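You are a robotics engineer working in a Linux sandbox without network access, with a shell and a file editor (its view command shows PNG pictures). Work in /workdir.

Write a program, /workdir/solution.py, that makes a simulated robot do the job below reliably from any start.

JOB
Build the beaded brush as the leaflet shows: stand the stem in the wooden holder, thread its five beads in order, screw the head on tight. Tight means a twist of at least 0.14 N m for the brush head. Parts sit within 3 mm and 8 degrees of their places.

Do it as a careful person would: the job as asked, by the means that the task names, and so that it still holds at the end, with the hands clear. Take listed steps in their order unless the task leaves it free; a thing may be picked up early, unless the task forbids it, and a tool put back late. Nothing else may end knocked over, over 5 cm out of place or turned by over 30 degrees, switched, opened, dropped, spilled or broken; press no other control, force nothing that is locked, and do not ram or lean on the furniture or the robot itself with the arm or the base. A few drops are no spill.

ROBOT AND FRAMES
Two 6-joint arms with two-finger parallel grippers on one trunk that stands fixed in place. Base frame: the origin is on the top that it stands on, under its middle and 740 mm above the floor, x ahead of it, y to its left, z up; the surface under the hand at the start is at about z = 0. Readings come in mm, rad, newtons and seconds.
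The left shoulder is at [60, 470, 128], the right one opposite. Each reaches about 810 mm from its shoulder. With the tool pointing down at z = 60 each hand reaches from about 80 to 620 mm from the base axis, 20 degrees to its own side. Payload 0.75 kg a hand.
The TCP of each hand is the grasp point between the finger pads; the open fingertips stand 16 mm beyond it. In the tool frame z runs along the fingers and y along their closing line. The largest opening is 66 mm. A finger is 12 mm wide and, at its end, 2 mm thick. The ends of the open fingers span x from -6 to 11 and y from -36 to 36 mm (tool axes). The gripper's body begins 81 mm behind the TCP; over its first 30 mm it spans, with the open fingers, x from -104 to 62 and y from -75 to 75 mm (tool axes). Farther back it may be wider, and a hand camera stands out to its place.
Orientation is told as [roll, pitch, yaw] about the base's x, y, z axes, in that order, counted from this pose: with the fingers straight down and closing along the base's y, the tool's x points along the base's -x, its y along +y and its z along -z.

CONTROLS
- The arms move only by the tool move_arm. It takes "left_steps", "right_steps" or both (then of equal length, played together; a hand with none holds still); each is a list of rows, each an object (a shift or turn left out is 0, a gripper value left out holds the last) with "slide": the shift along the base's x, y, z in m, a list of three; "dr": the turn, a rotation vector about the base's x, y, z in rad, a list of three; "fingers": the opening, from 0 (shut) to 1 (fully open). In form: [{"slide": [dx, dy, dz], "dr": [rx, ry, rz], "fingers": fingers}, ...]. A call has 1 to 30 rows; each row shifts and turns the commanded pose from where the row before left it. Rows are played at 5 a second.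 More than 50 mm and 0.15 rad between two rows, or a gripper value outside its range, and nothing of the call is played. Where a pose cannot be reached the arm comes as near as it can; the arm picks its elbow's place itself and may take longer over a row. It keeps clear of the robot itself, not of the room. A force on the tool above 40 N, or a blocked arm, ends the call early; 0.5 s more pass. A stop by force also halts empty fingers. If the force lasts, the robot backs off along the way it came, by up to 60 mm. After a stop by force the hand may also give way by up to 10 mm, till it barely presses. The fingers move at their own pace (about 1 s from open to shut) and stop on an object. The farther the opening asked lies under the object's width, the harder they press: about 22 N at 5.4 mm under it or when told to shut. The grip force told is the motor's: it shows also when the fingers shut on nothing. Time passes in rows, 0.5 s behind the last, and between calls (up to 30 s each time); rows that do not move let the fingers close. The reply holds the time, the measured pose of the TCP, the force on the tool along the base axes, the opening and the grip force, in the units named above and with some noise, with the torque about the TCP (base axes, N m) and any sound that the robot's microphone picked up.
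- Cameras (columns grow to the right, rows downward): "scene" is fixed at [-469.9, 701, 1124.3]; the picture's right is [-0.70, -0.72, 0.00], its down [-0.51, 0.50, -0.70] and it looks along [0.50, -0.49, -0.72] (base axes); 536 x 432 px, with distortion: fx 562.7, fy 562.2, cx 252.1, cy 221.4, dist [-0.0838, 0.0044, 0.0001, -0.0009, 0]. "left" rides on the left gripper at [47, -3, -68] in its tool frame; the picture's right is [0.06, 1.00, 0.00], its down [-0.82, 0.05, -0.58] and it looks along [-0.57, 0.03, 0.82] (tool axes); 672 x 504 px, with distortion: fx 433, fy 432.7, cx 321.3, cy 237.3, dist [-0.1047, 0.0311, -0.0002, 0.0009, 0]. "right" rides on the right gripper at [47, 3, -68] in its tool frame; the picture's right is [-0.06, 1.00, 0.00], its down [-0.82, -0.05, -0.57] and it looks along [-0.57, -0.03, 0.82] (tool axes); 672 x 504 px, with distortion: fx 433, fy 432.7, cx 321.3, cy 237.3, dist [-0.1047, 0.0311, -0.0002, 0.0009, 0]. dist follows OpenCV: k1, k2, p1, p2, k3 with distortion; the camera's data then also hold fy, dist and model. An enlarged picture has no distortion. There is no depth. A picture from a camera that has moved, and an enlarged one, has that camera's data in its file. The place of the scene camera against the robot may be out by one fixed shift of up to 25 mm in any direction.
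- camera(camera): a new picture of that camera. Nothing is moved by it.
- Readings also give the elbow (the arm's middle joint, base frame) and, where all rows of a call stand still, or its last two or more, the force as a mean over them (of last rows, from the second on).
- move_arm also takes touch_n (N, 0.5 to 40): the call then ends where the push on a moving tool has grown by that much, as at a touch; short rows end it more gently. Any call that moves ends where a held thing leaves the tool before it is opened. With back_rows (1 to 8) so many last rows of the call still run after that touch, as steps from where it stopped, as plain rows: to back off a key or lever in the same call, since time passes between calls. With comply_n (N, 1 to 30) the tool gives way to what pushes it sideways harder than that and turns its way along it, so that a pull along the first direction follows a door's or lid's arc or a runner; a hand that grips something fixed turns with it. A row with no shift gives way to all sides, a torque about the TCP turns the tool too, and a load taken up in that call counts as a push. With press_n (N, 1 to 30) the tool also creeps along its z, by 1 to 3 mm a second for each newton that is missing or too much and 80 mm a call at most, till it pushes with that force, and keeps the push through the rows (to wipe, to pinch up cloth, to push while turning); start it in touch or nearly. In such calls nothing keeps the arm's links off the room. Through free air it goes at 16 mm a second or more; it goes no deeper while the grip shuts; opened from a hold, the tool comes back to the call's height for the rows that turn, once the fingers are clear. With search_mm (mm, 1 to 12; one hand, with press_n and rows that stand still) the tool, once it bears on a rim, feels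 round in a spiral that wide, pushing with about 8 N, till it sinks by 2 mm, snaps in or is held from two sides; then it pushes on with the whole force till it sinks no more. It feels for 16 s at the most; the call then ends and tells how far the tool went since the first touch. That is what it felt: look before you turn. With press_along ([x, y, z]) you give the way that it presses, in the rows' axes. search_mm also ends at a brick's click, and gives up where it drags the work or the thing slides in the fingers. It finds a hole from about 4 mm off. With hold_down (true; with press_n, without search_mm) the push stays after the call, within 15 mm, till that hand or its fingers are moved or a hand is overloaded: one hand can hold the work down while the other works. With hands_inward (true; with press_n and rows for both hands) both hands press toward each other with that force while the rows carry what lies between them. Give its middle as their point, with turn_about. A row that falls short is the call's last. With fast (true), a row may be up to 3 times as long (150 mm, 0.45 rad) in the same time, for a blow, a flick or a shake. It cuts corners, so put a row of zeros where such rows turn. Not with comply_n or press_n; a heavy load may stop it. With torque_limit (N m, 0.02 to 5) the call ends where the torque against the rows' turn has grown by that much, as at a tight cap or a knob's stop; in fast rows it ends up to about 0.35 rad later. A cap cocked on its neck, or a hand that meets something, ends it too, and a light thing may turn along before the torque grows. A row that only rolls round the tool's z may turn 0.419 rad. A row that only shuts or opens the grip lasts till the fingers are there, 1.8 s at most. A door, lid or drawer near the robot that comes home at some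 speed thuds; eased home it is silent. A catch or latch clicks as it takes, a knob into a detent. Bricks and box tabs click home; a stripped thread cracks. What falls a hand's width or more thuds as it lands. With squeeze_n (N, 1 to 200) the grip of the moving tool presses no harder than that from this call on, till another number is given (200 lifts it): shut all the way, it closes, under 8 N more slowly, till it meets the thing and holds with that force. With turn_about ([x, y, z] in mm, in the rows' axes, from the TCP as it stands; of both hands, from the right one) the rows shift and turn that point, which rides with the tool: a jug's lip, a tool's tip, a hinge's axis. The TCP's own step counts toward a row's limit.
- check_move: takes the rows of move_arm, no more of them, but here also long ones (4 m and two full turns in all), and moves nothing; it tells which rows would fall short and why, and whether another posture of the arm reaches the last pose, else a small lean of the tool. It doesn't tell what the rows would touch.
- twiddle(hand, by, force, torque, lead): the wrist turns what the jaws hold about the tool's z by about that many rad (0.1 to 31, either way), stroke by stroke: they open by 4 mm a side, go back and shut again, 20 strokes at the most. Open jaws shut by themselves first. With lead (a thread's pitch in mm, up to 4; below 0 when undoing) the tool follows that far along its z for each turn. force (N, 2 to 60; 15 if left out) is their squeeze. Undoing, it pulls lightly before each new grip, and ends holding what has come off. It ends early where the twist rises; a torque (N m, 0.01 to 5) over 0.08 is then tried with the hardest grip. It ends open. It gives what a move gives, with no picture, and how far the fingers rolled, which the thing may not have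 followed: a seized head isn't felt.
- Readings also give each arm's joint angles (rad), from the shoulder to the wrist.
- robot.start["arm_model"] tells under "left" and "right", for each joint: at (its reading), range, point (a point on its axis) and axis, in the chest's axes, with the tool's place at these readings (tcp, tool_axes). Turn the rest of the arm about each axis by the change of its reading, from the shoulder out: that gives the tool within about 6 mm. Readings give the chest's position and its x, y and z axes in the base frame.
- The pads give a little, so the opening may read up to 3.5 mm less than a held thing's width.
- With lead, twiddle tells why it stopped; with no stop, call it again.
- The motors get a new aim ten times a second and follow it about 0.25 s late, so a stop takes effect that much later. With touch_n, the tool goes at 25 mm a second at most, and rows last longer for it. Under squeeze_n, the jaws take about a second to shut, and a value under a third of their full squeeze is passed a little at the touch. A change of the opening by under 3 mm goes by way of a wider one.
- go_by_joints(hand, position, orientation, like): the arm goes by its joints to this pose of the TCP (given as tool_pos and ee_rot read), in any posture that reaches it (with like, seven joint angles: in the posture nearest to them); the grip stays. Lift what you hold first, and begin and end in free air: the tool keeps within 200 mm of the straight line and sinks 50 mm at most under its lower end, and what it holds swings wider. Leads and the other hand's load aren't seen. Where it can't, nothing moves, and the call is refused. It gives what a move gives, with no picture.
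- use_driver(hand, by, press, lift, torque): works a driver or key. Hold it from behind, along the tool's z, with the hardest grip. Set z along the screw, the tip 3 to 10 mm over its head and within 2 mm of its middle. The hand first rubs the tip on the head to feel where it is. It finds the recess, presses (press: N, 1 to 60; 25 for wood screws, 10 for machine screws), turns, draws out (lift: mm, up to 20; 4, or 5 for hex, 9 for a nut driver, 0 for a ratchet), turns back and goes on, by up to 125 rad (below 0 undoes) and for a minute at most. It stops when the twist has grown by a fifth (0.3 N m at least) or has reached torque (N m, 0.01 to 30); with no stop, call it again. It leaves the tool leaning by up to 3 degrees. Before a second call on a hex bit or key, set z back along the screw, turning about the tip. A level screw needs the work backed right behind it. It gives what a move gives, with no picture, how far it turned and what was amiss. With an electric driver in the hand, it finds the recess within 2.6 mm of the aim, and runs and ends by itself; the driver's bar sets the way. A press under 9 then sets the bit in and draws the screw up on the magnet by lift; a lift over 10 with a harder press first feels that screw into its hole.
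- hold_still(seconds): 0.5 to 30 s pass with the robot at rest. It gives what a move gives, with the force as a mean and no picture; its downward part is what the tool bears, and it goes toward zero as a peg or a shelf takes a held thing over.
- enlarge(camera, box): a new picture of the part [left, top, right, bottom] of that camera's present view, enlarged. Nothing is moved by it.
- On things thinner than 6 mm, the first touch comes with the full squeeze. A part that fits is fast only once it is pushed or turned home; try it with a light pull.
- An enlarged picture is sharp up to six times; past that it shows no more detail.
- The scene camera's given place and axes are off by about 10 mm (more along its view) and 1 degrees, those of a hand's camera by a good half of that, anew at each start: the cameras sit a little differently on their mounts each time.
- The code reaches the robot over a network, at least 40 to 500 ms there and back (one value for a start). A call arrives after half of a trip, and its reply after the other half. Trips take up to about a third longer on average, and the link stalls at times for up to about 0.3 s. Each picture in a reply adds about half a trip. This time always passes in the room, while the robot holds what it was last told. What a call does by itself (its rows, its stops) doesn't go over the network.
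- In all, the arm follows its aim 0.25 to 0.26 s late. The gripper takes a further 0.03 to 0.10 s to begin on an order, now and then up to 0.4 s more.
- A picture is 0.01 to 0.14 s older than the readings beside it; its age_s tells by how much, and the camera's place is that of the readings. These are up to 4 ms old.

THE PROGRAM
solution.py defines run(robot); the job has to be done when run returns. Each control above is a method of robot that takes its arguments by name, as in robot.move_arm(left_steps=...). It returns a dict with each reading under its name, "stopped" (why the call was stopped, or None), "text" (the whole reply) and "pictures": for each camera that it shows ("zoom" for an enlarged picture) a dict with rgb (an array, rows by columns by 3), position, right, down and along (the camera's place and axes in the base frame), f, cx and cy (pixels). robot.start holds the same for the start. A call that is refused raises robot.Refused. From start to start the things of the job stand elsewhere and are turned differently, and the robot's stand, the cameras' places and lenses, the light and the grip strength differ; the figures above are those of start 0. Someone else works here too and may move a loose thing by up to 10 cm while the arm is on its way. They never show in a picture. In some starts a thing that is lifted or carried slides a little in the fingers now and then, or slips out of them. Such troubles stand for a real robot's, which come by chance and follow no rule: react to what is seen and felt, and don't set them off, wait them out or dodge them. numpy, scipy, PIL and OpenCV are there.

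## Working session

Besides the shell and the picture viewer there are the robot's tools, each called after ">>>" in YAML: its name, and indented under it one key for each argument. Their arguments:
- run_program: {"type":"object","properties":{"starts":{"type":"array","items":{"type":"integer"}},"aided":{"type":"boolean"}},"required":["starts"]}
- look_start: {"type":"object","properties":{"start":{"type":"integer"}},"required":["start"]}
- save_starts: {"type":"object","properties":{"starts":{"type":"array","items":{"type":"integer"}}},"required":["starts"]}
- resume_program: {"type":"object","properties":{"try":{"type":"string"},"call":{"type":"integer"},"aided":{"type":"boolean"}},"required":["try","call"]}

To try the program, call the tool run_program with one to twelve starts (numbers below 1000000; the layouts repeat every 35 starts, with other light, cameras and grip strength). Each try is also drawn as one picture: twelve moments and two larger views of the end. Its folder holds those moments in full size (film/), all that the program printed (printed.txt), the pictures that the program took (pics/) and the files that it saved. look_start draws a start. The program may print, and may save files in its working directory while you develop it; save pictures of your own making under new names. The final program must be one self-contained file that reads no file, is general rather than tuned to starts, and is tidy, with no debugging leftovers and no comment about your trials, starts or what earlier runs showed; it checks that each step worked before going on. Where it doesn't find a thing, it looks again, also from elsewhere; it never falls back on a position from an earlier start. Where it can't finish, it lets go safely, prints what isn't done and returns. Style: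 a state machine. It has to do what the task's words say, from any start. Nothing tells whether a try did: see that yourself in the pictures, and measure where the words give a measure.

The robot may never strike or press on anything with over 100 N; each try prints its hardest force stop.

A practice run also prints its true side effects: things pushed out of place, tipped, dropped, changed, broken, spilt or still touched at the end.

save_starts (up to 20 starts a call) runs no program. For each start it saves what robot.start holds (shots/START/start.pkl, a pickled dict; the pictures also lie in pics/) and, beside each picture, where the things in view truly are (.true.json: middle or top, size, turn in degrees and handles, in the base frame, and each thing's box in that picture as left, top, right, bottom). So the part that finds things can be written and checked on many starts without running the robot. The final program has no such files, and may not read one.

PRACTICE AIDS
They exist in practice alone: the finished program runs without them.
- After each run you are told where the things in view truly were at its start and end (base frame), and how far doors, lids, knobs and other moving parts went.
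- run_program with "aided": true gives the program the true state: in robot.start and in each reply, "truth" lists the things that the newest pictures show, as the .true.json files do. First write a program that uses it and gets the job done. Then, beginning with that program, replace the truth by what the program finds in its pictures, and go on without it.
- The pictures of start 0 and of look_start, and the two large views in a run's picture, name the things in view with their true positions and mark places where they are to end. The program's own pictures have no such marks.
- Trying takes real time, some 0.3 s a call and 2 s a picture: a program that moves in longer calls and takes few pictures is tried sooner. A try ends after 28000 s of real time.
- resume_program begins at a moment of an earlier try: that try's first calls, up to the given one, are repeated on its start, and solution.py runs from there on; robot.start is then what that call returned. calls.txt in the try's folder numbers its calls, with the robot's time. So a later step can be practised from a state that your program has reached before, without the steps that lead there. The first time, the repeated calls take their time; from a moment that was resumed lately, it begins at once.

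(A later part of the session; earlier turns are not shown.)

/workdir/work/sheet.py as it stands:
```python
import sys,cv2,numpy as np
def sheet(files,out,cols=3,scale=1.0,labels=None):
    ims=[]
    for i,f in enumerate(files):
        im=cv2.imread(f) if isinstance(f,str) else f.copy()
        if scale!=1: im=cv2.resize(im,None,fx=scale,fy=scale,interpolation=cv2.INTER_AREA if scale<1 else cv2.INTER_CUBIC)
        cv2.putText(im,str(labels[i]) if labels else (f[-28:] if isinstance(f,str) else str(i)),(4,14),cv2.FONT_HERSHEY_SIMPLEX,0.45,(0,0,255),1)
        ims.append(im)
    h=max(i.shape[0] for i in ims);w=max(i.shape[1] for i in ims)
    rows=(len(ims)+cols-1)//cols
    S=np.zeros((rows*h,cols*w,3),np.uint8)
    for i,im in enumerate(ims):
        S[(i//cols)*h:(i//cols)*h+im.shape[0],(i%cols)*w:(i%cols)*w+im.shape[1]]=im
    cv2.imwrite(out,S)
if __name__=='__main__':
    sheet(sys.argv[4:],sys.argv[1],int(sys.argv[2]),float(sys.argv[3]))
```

View /workdir/work/s1.png

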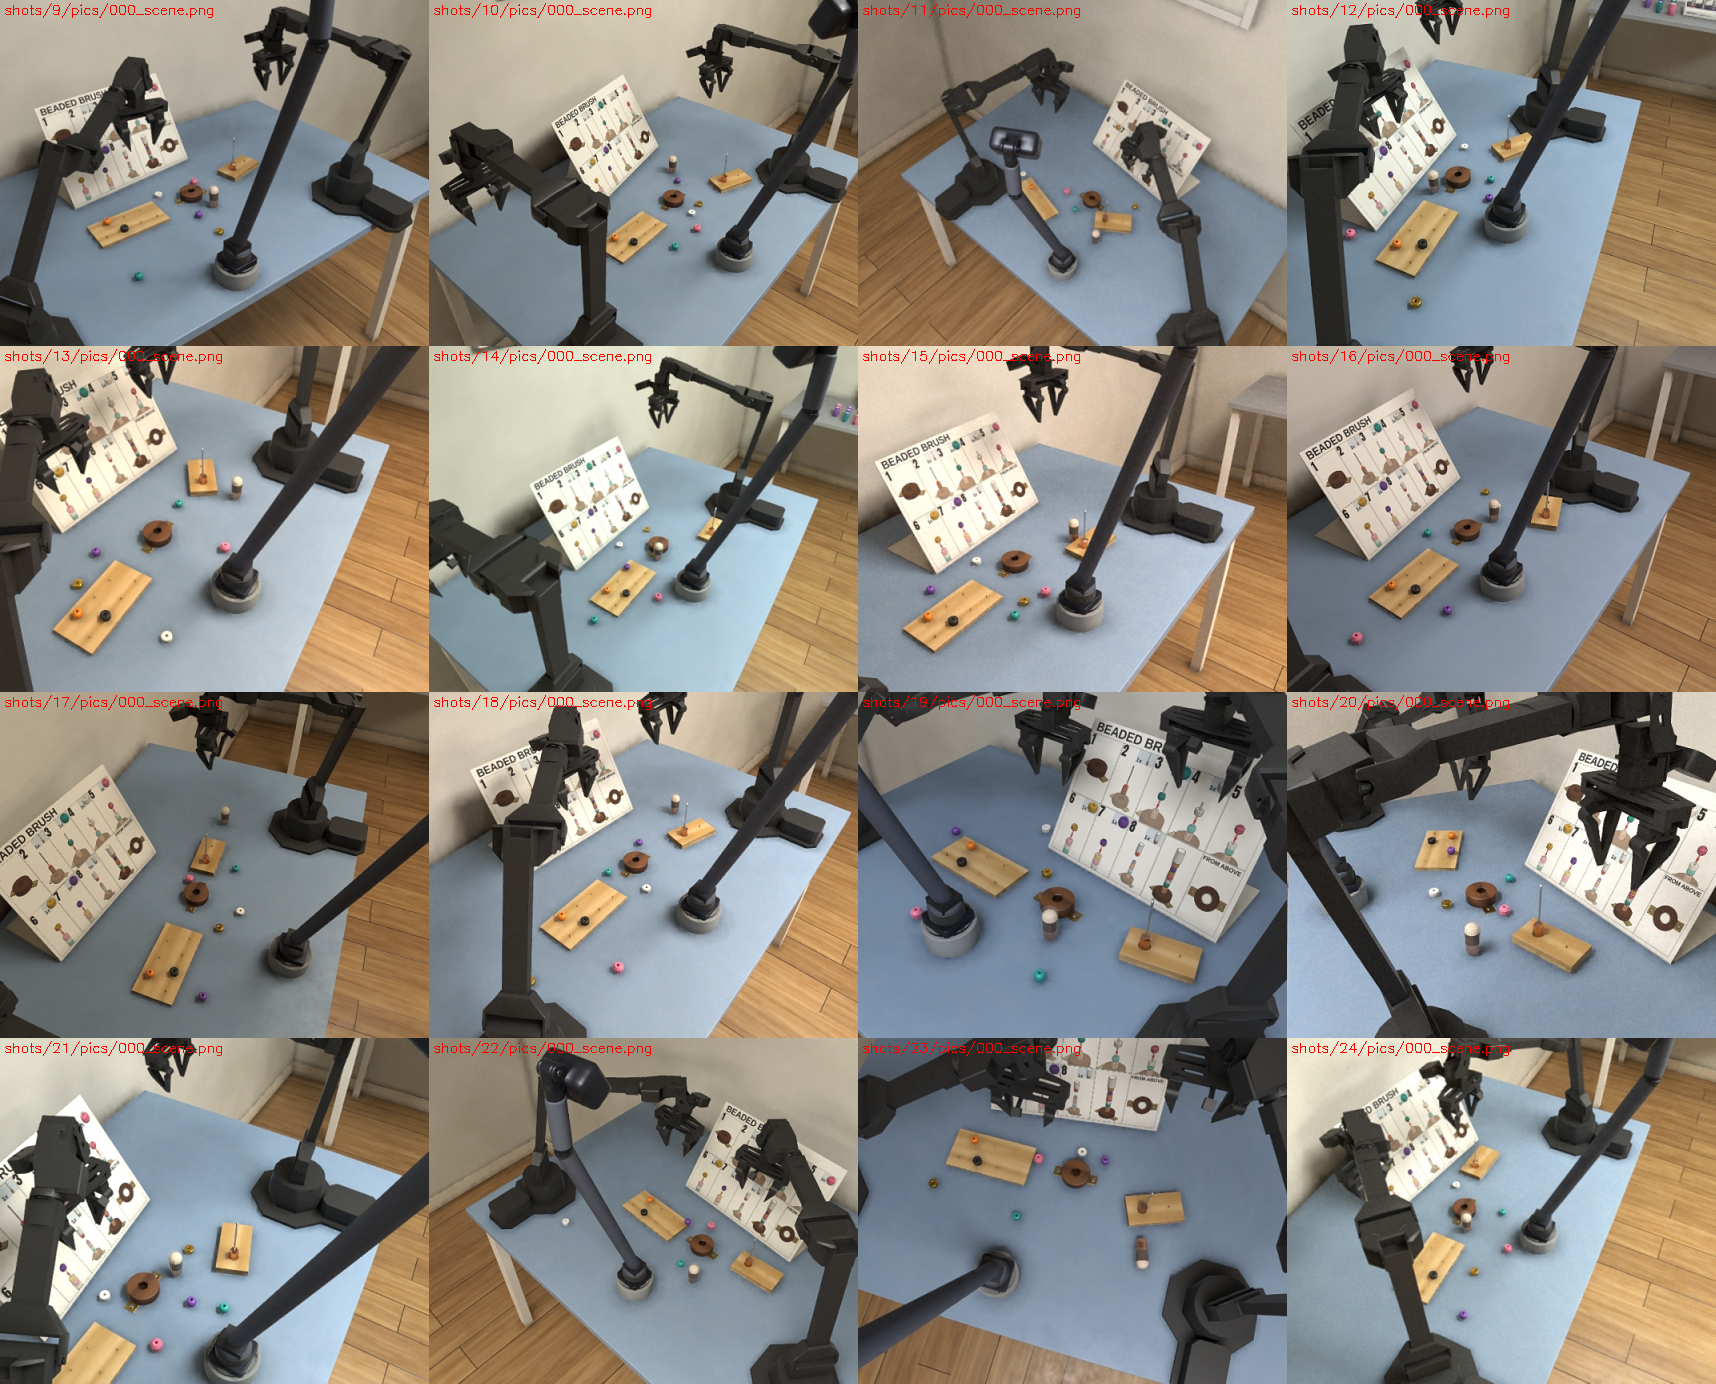

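```bash
cd /workdir; cat > solution.py <<'E'
import numpy as np, time
def run(robot):
    T={t['name']+str(t['size'][0]):t for t in robot.start['truth']} if isinstance(robot.start['truth'],list) else robot.start['truth']
    print(type(robot.start['truth']), robot.start['truth'])
    r=robot.enlarge(camera='scene',box=[120,80,290,270]); print({k:v for k,v in r['pictures']['zoom'].items() if k!='rgb'}, r['pictures']['zoom']['rgb'].shape, r['text'])
    r=robot.enlarge(camera='scene',box=[245,175,335,275]); print({k:v for k,v in r['pictures']['zoom'].items() if k!='rgb'}, r['pictures']['zoom']['rgb'].shape)
    r=robot.move_arm(right_steps=[{'slide':[-0.02,0.02,0]}]*6); print(r['text'], r['pictures'].keys(), r.keys())
    r=robot.camera(camera='right'); print(r['text'], r['pictures'].keys())
    r=robot.check_move(right_steps=[{'slide':[0,0,-0.1]},{'dr':[0,0,1.0]}]); print(r)
    r=robot.enlarge(camera='right',box=[200,100,312,184]); print({k:v for k,v in r['pictures']['zoom'].items() if k!='rgb'}, r['pictures']['zoom']['rgb'].shape)
    r=robot.hold_still(seconds=0.5); print(r['text'])
    print([a for a in dir(robot) if not a.startswith('_')])
E
```

```text
(no output)
```

>>> run_program:
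  starts: [0]
  aided: true

```text
start 0: the program ran to its end; ended at 6 s after 7 calls; force stops 0; side effects: none; picture: runs/004_start0/film.png
truly, at the start (base frame, mm): brush stem middle [240.0, -150.0, 68.0], turned -80.0 degrees; teal bead middle [246.0, -65.0, 9.0], turned 41.0 degrees; white bead middle [50.0, 209.0, 7.0], turned 92.0 degrees; pink bead middle [78.0, -111.0, 10.0], turned -174.0 degrees; gold bead middle [143.0, -29.0, 11.0], turned -158.0 degrees; purple bead middle [106.0, -172.0, 9.0], turned 105.0 degrees; brush head middle [174.0, -338.0, 35.0], turned 41.0 degrees; parts board middle [246.0, -180.0, 12.0], turned -80.0 degrees; leaflet middle [449.0, -47.0, 133.0], turned -83.0 degrees; orange bead middle [195.0, 210.0, 19.0], turned -90.0 degrees; black bead middle [145.0, 185.0, 17.0], turned -90.0 degrees; parts board middle [170.0, 160.0, 9.0], turned -90.0 degrees
truly, at the end (base frame, mm): brush stem middle [240.0, -150.0, 68.0], turned -80.0 degrees; teal bead middle [246.0, -65.0, 9.0], turned 41.0 degrees; white bead middle [50.0, 209.0, 7.0], turned 92.0 degrees; pink bead middle [78.0, -111.0, 10.0], turned -174.0 degrees; gold bead middle [143.0, -29.0, 11.0], turned -158.0 degrees; purple bead middle [106.0, -172.0, 9.0], turned 105.0 degrees; brush head middle [174.0, -338.0, 35.0], turned 41.0 degrees; parts board middle [246.0, -180.0, 12.0], turned -80.0 degrees; leaflet middle [449.0, -47.0, 133.0], turned -83.0 degrees; orange bead middle [195.0, 210.0, 19.0], turned -90.0 degrees; black bead middle [145.0, 185.0, 17.0], turned -90.0 degrees; parts board middle [170.0, 160.0, 9.0], turned -90.0 degrees
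1.0, 21.0, 18.0], 'yaw': 41.0, 'tilt': 0, 'foot_top_z': [0.0, 18.0]}, {'name': 'white bead', 'centre': [50.0, 209.0, 7.0], 'size': [22.0, 22.0, 13.0], 'yaw': 92.0, 'tilt': 0, 'foot_top_z': [0.0, 13.0]}, {'name': 'pink bead', 'centre': [78.0, -111.0, 10.0], 'size': [23.0, 23.0, 20.0], 'yaw': -174.0, 'tilt': 0, 'foot_top_z': [0.0, 20.0]}, {'name': 'gold bead', 'centre': [143.0, -29.0, 11.0], 'size': [22.0, 22.0, 12.0], 'yaw': -158.0, 'tilt': 41, 'foot_top_z': [-4.0, 25.0]}, {'name': 'purple bead', 'centre': [106.0, -172.0, 9.0], 'size': [21.0, 21.0, 18.0], 'yaw': 105.0, 'tilt': 0, 'foot_top_z': [0.0, 18.0]}, {'name': 'brush head', 'centre': [174.0, -338.0, 35.0], 'size': [30.0, 30.0, 69.0], 'yaw': 41.0, 'tilt': 0, 'foot_top_z': [0.0, 69.0]}, {'name': 'parts board', 'centre': [246.0, -180.0, 12.0], 'size': [130.0, 70.0, 24.0], 'yaw': -80.0, 'tilt': 0, 'foot_top_z': [0.0, 24.0]}, {'name': 'leaflet', 'centre': [449.0, -47.0, 133.0], 'size': [420.0, 193.0, 265.0], 'yaw': -83.0, 'tilt': 0, 'foot_top_z': [0.0, 265.0]}, {'name': 'orange bead', 'centre': [195.0, 210.0, 19.0], 'size': [21.0, 21.0, 18.0], 'yaw': -90.0, 'tilt': 0, 'foot_top_z': [10.0, 28.0]}, {'name': 'black bead', 'centre': [145.0, 185.0, 17.0], 'size': [22.0, 22.0, 13.0], 'yaw': -90.0, 'tilt': 0, 'foot_top_z': [10.0, 23.0]}, {'name': 'parts board', 'centre': [170.0, 160.0, 9.0], 'size': [200.0, 100.0, 17.0], 'yaw': -90.0, 'tilt': 0, 'foot_top_z': [0.0, 17.0]}], 'pictures': {}}
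{'position': array([ 168.2, -223.3,  308.4]), 'right': array([ 0.0595,  0.9982, -0.0124]), 'down': array([ 0.8181, -0.0417,  0.5736]), 'along': array([ 0.572 , -0.0443, -0.8191]), 'f': 2528.7, 'cx': 724.2, 'cy': 817.5, 'age_s': 0.128} (506, 672, 3)
time_s: 5.7
left_tool_pos: [396.2, 470.0, 236.4]
left_ee_rot: [0.002, 0.011, 0.0]
left_force: [-1.8, 0.1, -2.2]
left_mean force: [-2.11, -0.22, -1.46]
left_ft_torque: [-0.02, -0.22, -0.02]
left_gripper_width: 65.9
left_finger_force: 0.1
left_joint angles: [0.002, -0.07, 0.0, 1.625, -0.002, 1.599, 0.0]
left_elbow: [98.8, 470.1, 431.1]
right_tool_pos: [215.5, -226.6, 240.0]
right_ee_rot: [-0.011, 0.002, 0.002]
right_force: [-1.9, -4.7, -4.3]
right_mean force: [-2.23, -5.15, -4.6]
right_ft_torque: [-0.02, -0.03, 0.01]
right_gripper_width: 65.9
right_finger_force: 0.1
right_joint angles: [1.005, -0.225, 0.0, 1.777, -0.003, 1.6, 1.004]
right_elbow: [54.9, -478.1, 434.0]
chest position: [-0.1, 0.1, 128.0]
chest axes: [[1.0, 0.0, 0.0], [0.0, 1.0, 0.0], [0.0, 0.0, 1.0]]
['Refused', 'start']
```

```bash
cd /workdir; ls -R runs/004_start0; cut -c1-420 runs/004_start0/printed.txt | grep -v '^left\|^right\|^chest'; cat runs/004_start0/calls.txt; python3 work/sheet.py work/s0.png 2 1 runs/004_start0/pics/001_zoom.png runs/004_start0/pics/002_zoom.png
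```

```text
runs/004_start0:
calls.txt
film
film.png
pics
printed.txt
solution.py

runs/004_start0/film:
00_0s.png
01_0s.png
02_0s.png
03_6s.png
04_6s.png
05_6s.png
06_6s.png
07_6s.png
08_6s.png
09_6s.png
10_6s.png
11_6s.png

runs/004_start0/pics:
000_left.json
000_left.png
000_right.json
000_right.png
000_scene.json
000_scene.png
001_zoom.json
001_zoom.png
002_zoom.json
002_zoom.png
004_right.json
004_right.png
006_zoom.json
006_zoom.png
<class 'list'> [{'name': 'brush stem', 'centre': [240.0, -150.0, 68.0], 'size': [18.0, 21.0, 124.0], 'yaw': -80.0, 'tilt': 0, 'foot_top_z': [6.0, 130.0]}, {'name': 'teal bead', 'centre': [246.0, -65.0, 9.0], 'size': [21.0, 21.0, 18.0], 'yaw': 41.0, 'tilt': 0, 'foot_top_z': [0.0, 18.0]}, {'name': 'white bead', 'centre': [50.0, 209.0, 7.0], 'size': [22.0, 22.0, 13.0], 'yaw': 92.0, 'tilt': 0, 'foot_top_z': [0.0, 13.0]},
{'position': array([-469.9,  701. , 1124.3]), 'right': array([-0.6982, -0.7159,  0.    ]), 'down': array([-0.5119,  0.4993, -0.699 ]), 'along': array([ 0.5004, -0.4881, -0.7151]), 'f': 1272.8, 'cx': 375.6, 'cy': 323.3, 'age_s': 0.118} (434, 536, 3) 2.26 times; it has an f, cx and cy of its own
{'position': array([-469.9,  701. , 1124.3]), 'right': array([-0.6982, -0.7159,  0.    ]), 'down': array([-0.5119,  0.4993, -0.699 ]), 'along': array([ 0.5004, -0.4881, -0.7151]), 'f': 2431.4, 'cx': 103.6, 'cy': 201.2, 'age_s': 0.106} (434, 536, 3)
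time_s: 2.9
taken dict_keys(['right'])
{'stopped': None, 'text': 'every row is in reach', 'every row is in reach': '', 'truth': [{'name': 'brush stem', 'centre': [240.0, -150.0, 68.0], 'size': [18.0, 21.0, 124.0], 'yaw': -80.0, 'tilt': 0, 'foot_top_z': [6.0, 130.0]}, {'name': 'teal bead', 'centre': [246.0, -65.0, 9.0], 'size': [21.0, 21.0, 18.0], 'yaw': 41.0, 'tilt': 0, 'foot_top_z': [0.0, 18.0]}, {'name': 'white bead', 'centre': [50.0, 209.0, 7.0], 'size
{'position': array([ 168.2, -223.3,  308.4]), 'right': array([ 0.0595,  0.9982, -0.0124]), 'down': array([ 0.8181, -0.0417,  0.5736]), 'along': array([ 0.572 , -0.0443, -0.8191]), 'f': 2528.7, 'cx': 724.2, 'cy': 817.5, 'age_s': 0.128} (506, 672, 3)
time_s: 5.7
['Refused', 'start']
1 0.2 s enlarge
2 0.7 s enlarge
3 2.9 s move_arm
4 3.3 s camera
5 3.8 s check_move
6 4.1 s enlarge
7 5.7 s hold_still
```

View /workdir/work/s0.png

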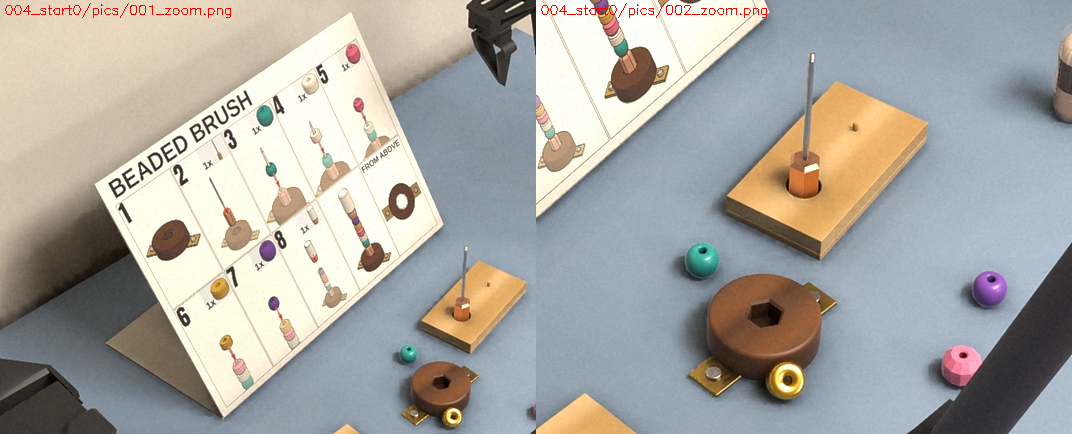

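```bash
cd /workdir; cat > work/lib.py <<'E'
import numpy as np, cv2, pickle, time
from scipy.spatial.transform import Rotation as Rot
R0=np.diag([-1.,1.,-1.])
def rv(v): return Rot.from_rotvec(v).as_matrix()
def logR(R): return Rot.from_matrix(R).as_rotvec()
def R_of(rpy): return Rot.from_euler('xyz',rpy).as_matrix()@R0
def toolR(yaw,pitch=0.):
    # pitch>0: fingers point away from the camera side (camera goes down, more side-on)
    return rv([0,0,yaw])@rv([0,-pitch,0])@R0
class Bot:
    def __init__(s,robot):
        s.r=robot; s.last=robot.start; s.log=[]
        s.cmd={h:(np.array(robot.start[h+'_tool_pos'],float),R_of(robot.start[h+'_ee_rot'])) for h in('left','right')}
    def pose(s,h): return np.array(s.last[h+'_tool_pos'],float),R_of(s.last[h+'_ee_rot'])
    def rec(s,kind,r,**k):
        d={a:b for a,b in r.items() if a!='text'}; d['kind']=kind; d.update(k); s.log.append(d)
    def move(s,h,rows,**k):
        r=s.r.move_arm(**{h+'_steps':rows},**k); s.last=r; s.rec('move',r,hand=h,rows=rows)
        if r['stopped']: print('STOP',r['stopped'])
        return r
    def rel(s,h,d,w=(0,0,0),fingers=None,step=35.,extra=0,**k):
        d=np.array(d,float); w=np.array(w,float)
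        n=int(max(1,np.ceil(np.linalg.norm(d)/step),np.ceil(np.linalg.norm(w)/0.12)))
        rows=[dict(slide=list(d/n/1000),dr=list(w/n)) for _ in range(n)]+[{} for _ in range(extra)]
        if fingers is not None: rows[0]['fingers']=fingers
        while rows:
            r=s.move(h,rows[:30],**k); rows=rows[30:]
        return r
    def goto(s,h,p,R,fingers=None,it=1,**k):
        for i in range(it):
            p0,Rc=s.pose(h)
            r=s.rel(h,np.array(p)-p0,logR(R@Rc.T),fingers,**k)
        return r
    def cam(s,c,**k):
        r=s.r.camera(camera=c); s.log.append(dict(kind='pic',cam=c,pic=r['pictures'][c],state={a:b for a,b in s.last.items() if a not in('text','pictures')},truth=r.get('truth'),**k)); return r['pictures'][c]
    def zoom(s,c,box,**k):
        r=s.r.enlarge(camera=c,box=[int(round(b)) for b in box]); s.log.append(dict(kind='zoom',cam=c,pic=r['pictures']['zoom'],state={a:b for a,b in s.last.items() if a not in('text','pictures')},**k)); return r['pictures']['zoom']
    def save(s,name='log.pkl'): pickle.dump(dict(start=s.r.start,log=s.log),open(name,'wb'))
def project(pic,P):
    P=np.atleast_2d(P)-pic['position']
    x=P@pic['right']/(P@pic['along']); y=P@pic['down']/(P@pic['along'])
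    if 'dist' in pic:
        k1,k2,p1,p2,k3=pic['dist']; r2=x*x+y*y; g=1+k1*r2+k2*r2*r2
        x,y=x*g+2*p1*x*y+p2*(r2+2*x*x),y*g+p1*(r2+2*y*y)+2*p2*x*y
    return np.c_[pic['cx']+pic['f']*x,pic['cy']+pic.get('fy',pic['f'])*y]
def truth(r):
    return {t['name']+('' if 'board' not in t['name'] else str(int(t['size'][0]))):t for t in r['truth']}
E
cat > solution.py <<'E'
import sys,os
sys.path.insert(0,'/workdir/work')
print(os.getcwd())
from lib import *
def run(robot):
    b=Bot(robot); T=truth(robot.start)
    h='right'
    b.goto('left',[300,350,260],toolR(0))
    b.goto(h,[250,-250,260],toolR(0))
    sc=robot.start['pictures']['scene']
    # leaflet
    b.zoom('scene',[280,30,420,150]); b.zoom('scene',[380,60,510,200]); b.zoom('scene',[265,100,395,220]); b.zoom('scene',[370,160,500,290])
    st=np.array(T['brush stem']['centre'])
    b.goto(h,[st[0]-10,st[1],175],toolR(0.6,0.5),it=2)
    p=b.cam(h)
    for z in (130,40):
        u=project(p,[st[0],st[1],z])[0]; b.zoom(h,[u[0]-84,u[1]-63,u[0]+84,u[1]+63])
    b.goto(h,[200,-120,190],toolR(0.8,0.0))
    b.goto(h,[220,20,110],toolR(0.8,0.0),it=2)
    p=b.cam(h)
    b.goto(h,[230,30,90],toolR(0.8,-0.5),it=2)
    p=b.cam(h)
    b.save()
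E
```

```text
(no output)
```

>>> run_program:
  starts: [1]
  aided: true

```text
start 1: the program crashed; ended at 7 s after 11 calls; force stops 0; side effects: none; picture: runs/005_start1/film.png
truly, at the start (base frame, mm): brush stem middle [160.0, -186.0, 68.0], turned -115.0 degrees; teal bead middle [112.0, 137.0, 9.0], turned -55.0 degrees; white bead middle [305.0, -39.0, 7.0], turned 90.0 degrees; pink bead middle [108.0, 214.0, 10.0], turned -54.0 degrees; gold bead middle [378.0, 0.0, 6.0], turned -108.0 degrees; purple bead middle [352.0, 82.0, 9.0], turned -20.0 degrees; brush head middle [138.0, -28.0, 35.0], turned 43.0 degrees; leaflet middle [519.0, -71.0, 133.0], turned -90.0 degrees; parts board middle [220.0, 210.0, 9.0], turned -90.0 degrees; parts board middle [147.0, -213.0, 12.0], turned -115.0 degrees; black bead middle [195.0, 235.0, 17.0], turned -90.0 degrees; orange bead middle [245.0, 260.0, 19.0], turned -90.0 degrees
truly, at the end (base frame, mm): brush stem middle [160.0, -186.0, 68.0], turned -115.0 degrees; teal bead middle [112.0, 137.0, 9.0], turned -55.0 degrees; white bead middle [305.0, -39.0, 7.0], turned 90.0 degrees; pink bead middle [108.0, 214.0, 10.0], turned -54.0 degrees; gold bead middle [378.0, 0.0, 6.0], turned -108.0 degrees; purple bead middle [352.0, 82.0, 9.0], turned -20.0 degrees; brush head middle [138.0, -28.0, 35.0], turned 43.0 degrees; parts board middle [147.0, -213.0, 12.0], turned -115.0 degrees; orange bead middle [245.0, 260.0, 19.0], turned -90.0 degrees; black bead middle [195.0, 235.0, 17.0], turned -90.0 degrees; parts board middle [220.0, 210.0, 9.0], turned -90.0 degrees; leaflet middle [519.0, -71.0, 133.0], turned -90.0 degrees
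/workdir/runs/005_start1
Traceback (most recent call last):
  File "solution.py", line 17, in run
    u=project(p,[st[0],st[1],z])[0]; b.zoom(h,[u[0]-84,u[1]-63,u[0]+84,u[1]+63])
                                     ~~~~~~^^^^^^^^^^^^^^^^^^^^^^^^^^^^^^^^^^^^^
  File "/workdir/work/lib.py", line 37, in zoom
    r=s.r.enlarge(camera=c,box=[int(round(b)) for b in box]); s.log.append(dict(kind='zoom',cam=c,pic=r['pictures']['zoom'],state={a:b for a,b in s.last.items() if a not in('text','pictures')},**k)); return r['pictures']['zoom']
Refused: -146 is not a number from 0 to 504
```

```bash
cd /workdir; cat >> work/lib.py <<'E'
ALONG=np.array([-0.57,0,0.82]); ALONG/=np.linalg.norm(ALONG)
def look_pose(target,dist,R): return np.array(target,float)-R@ALONG*(dist-82.7)
def box(u,w=168):
    h=w*0.75; x=np.clip(u[0]-w/2,0,672-w); y=np.clip(u[1]-h/2,0,504-h); return [x,y,x+w,y+h]
E
cat > solution.py <<'E'
import sys,os
sys.path.insert(0,'/workdir/work')
from lib import *
def run(robot):
    b=Bot(robot); T=truth(robot.start)
    h='right'
    b.goto('left',[300,350,260],toolR(0))
    b.goto(h,[250,-250,260],toolR(0))
    st=np.array(T['brush stem']['centre'])
    R=toolR(0.9,0.5)
    b.goto(h,look_pose([st[0],st[1],130],140,R),R,it=2)
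    p=b.cam(h)
    u=project(p,[st[0],st[1],125])[0]; b.zoom(h,box(u,112))
    R=toolR(0.9,0.0)
    b.goto(h,look_pose([st[0],st[1],60],200,R),R,it=2)
    p=b.cam(h)
    u=project(p,[st[0],st[1],40])[0]; b.zoom(h,box(u))
    R=toolR(1.2,0.3)
    b.goto(h,[140,-130,200],R)
    b.goto(h,look_pose([138,-28,35],170,R),R,it=2)
    p=b.cam(h); b.zoom(h,box([321,237],300))
    b.goto(h,[200,-60,190],toolR(0.8,0.0))
    R=toolR(0.8,-0.4)
    b.goto(h,look_pose([230,20,20],170,R),R,it=2)
    p=b.cam(h); b.zoom(h,box([321,237],260))
    b.goto(h,look_pose([305,-39,10],150,R),R,it=2)
    p=b.cam(h); b.zoom(h,box([321,237],130))
    b.save()
E
```

```text
(no output)
```

>>> run_program:
  starts: [1]
  aided: true

```text
start 1: the program ran to its end; ended at 21 s after 24 calls; force stops 0; side effects: none; picture: runs/006_start1/film.png
truly, at the start (base frame, mm): brush stem middle [160.0, -186.0, 68.0], turned -115.0 degrees; teal bead middle [112.0, 137.0, 9.0], turned -55.0 degrees; white bead middle [305.0, -39.0, 7.0], turned 90.0 degrees; pink bead middle [108.0, 214.0, 10.0], turned -54.0 degrees; gold bead middle [378.0, 0.0, 6.0], turned -108.0 degrees; purple bead middle [352.0, 82.0, 9.0], turned -20.0 degrees; brush head middle [138.0, -28.0, 35.0], turned 43.0 degrees; leaflet middle [519.0, -71.0, 133.0], turned -90.0 degrees; parts board middle [220.0, 210.0, 9.0], turned -90.0 degrees; parts board middle [147.0, -213.0, 12.0], turned -115.0 degrees; black bead middle [195.0, 235.0, 17.0], turned -90.0 degrees; orange bead middle [245.0, 260.0, 19.0], turned -90.0 degrees
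truly, at the end (base frame, mm): brush stem middle [160.0, -186.0, 68.0], turned -115.0 degrees; teal bead middle [112.0, 137.0, 9.0], turned -55.0 degrees; white bead middle [305.0, -39.0, 7.0], turned 90.0 degrees; pink bead middle [108.0, 214.0, 10.0], turned -54.0 degrees; gold bead middle [378.0, 0.0, 6.0], turned -108.0 degrees; purple bead middle [352.0, 82.0, 9.0], turned -20.0 degrees; brush head middle [138.0, -28.0, 35.0], turned 43.0 degrees; leaflet middle [519.0, -71.0, 133.0], turned -90.0 degrees; parts board middle [147.0, -213.0, 12.0], turned -115.0 degrees; orange bead middle [245.0, 260.0, 19.0], turned -90.0 degrees; parts board middle [220.0, 210.0, 9.0], turned -90.0 degrees; black bead middle [195.0, 235.0, 17.0], turned -90.0 degrees
```

```bash
cd /workdir; python3 work/sheet.py work/s0.png 2 1.2 runs/005_start1/pics/*zoom.png; python3 work/sheet.py work/s1.png 4 0.7 runs/006_start1/pics/0[0-9][1-9]*.png runs/006_start1/pics/0[1-9]0*.png
```

```text
(no output)
```

View /workdir/work/s0.png

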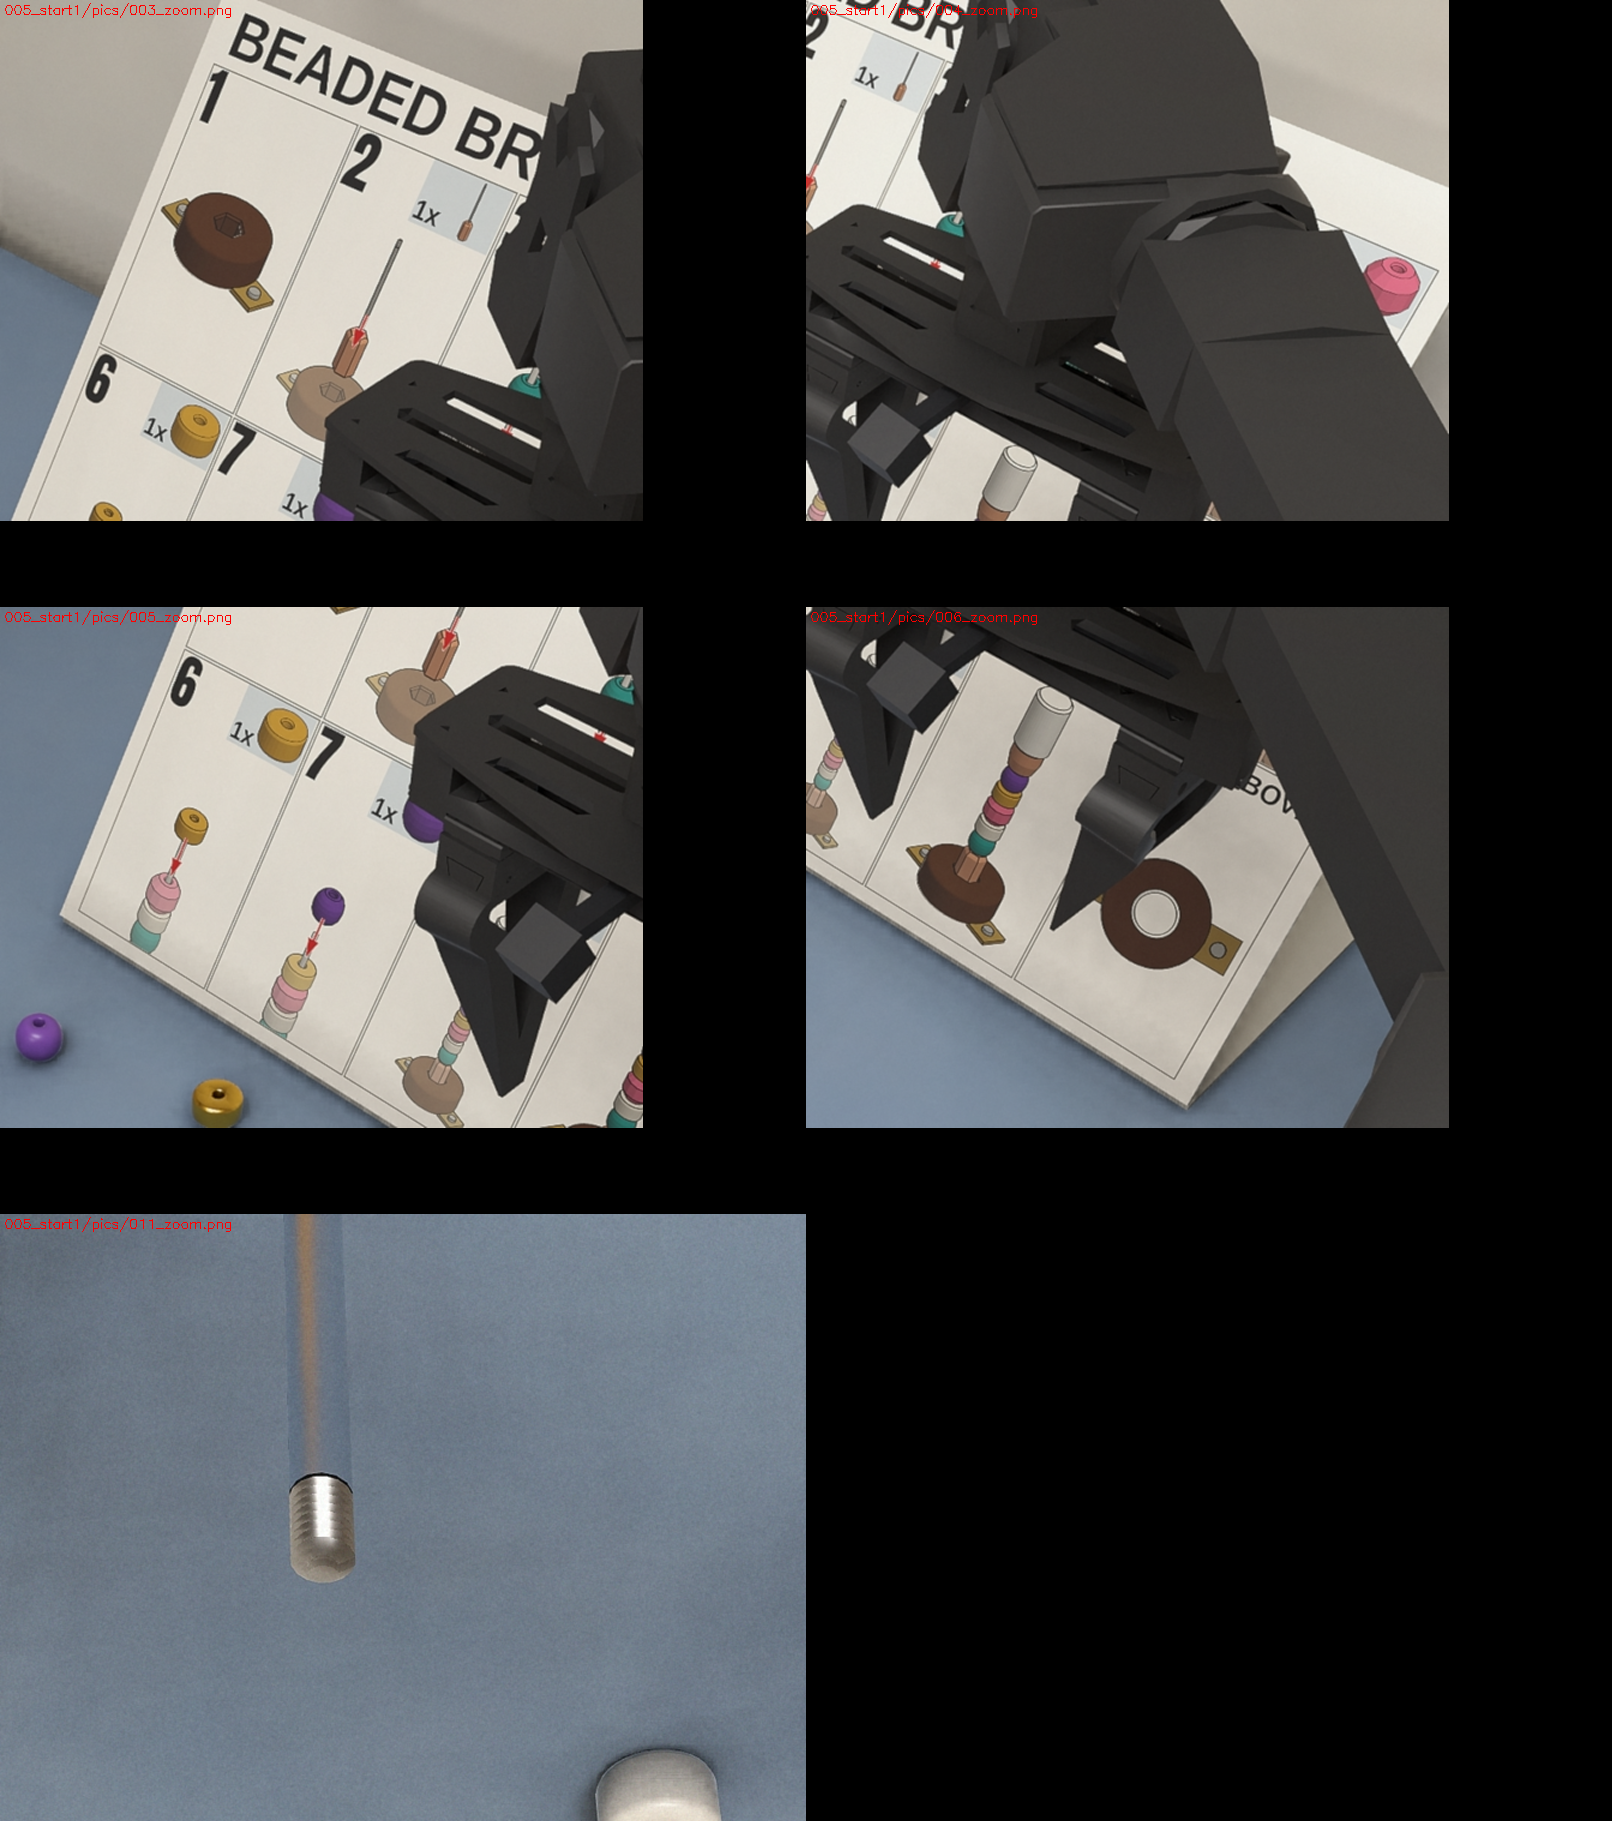

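View /workdir/work/s1.png

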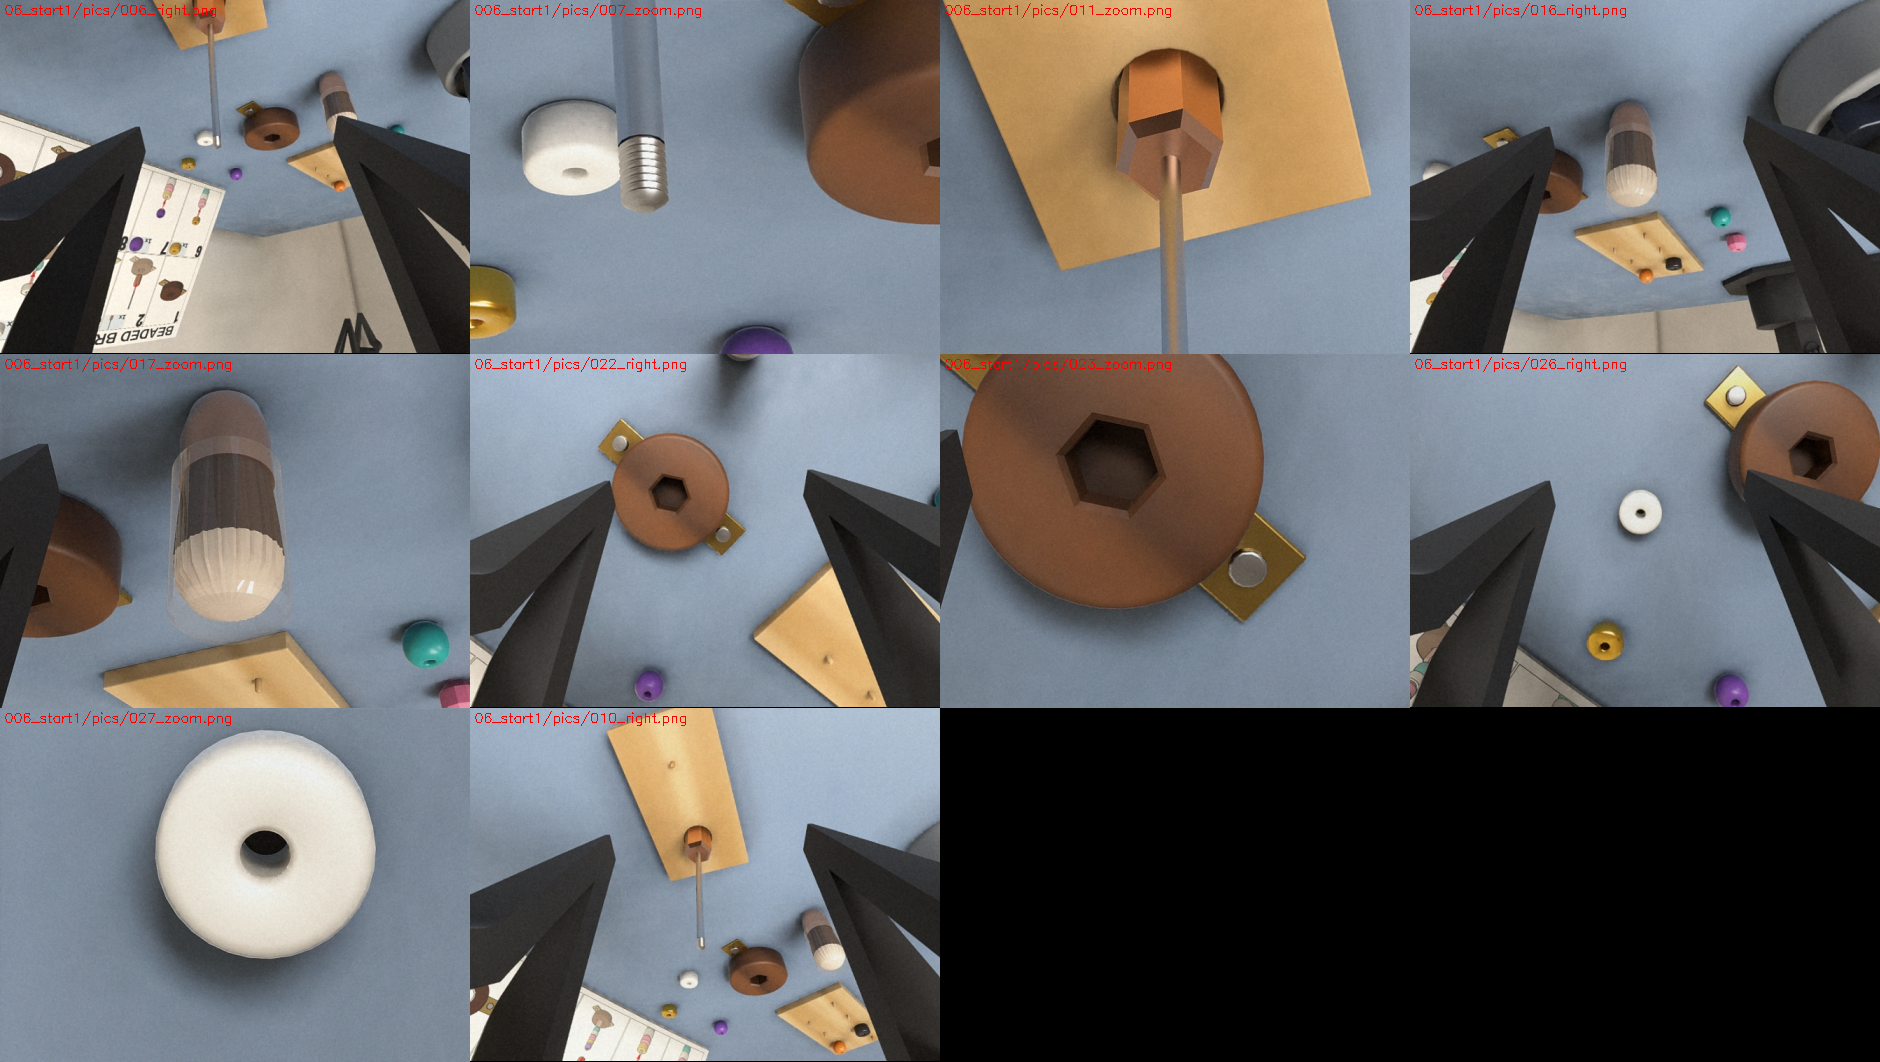

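```bash
cd /workdir; cat > solution.py <<'E'
import sys,os
sys.path.insert(0,'/workdir/work')
from lib import *
def run(robot):
    b=Bot(robot); T=truth(robot.start)
    rng=np.random.default_rng(1)
    b.goto('left',[300,400,260],toolR(0))
    b.goto('right',[250,-300,260],toolR(0))
    P=np.array([t['centre'] for n,t in T.items() if 'bead' in n]); c=P.mean(0)
    for h,sg in(('right',1),('left',-1)):
        n=0
        while n<(26 if sg>0 else 10):
            p=np.array([rng.uniform(90,330),-sg*rng.uniform(-20,330),rng.uniform(170,290)])
            d=c-p; yaw=np.arctan2(d[1],d[0])+rng.uniform(-.35,.35)
            if np.hypot(*d[:2])<90 or abs(yaw)>2.3: continue
            el=np.arctan2(np.hypot(*d[:2]),-d[2])
            pitch=el-0.61+rng.uniform(-0.05,.35)
            R=toolR(yaw,pitch)
            p0,Rc=b.pose(h)
            ck=robot.check_move(**{h+'_steps':[dict(slide=list((p-p0)/1000),dr=list(logR(R@Rc.T)))]})
            if 'every row' not in ck['text']: print(ck['text']); continue
            b.goto(h,p,R,extra=2); b.cam(h); n+=1
            print(h,np.round(b.pose(h)[0]-p,1),np.round(np.degrees(logR(b.pose(h)[1]@R.T)),2))
        b.goto(h,[300,-sg*400,260],toolR(0))
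    b.save()
E
```

```text
(no output)
```

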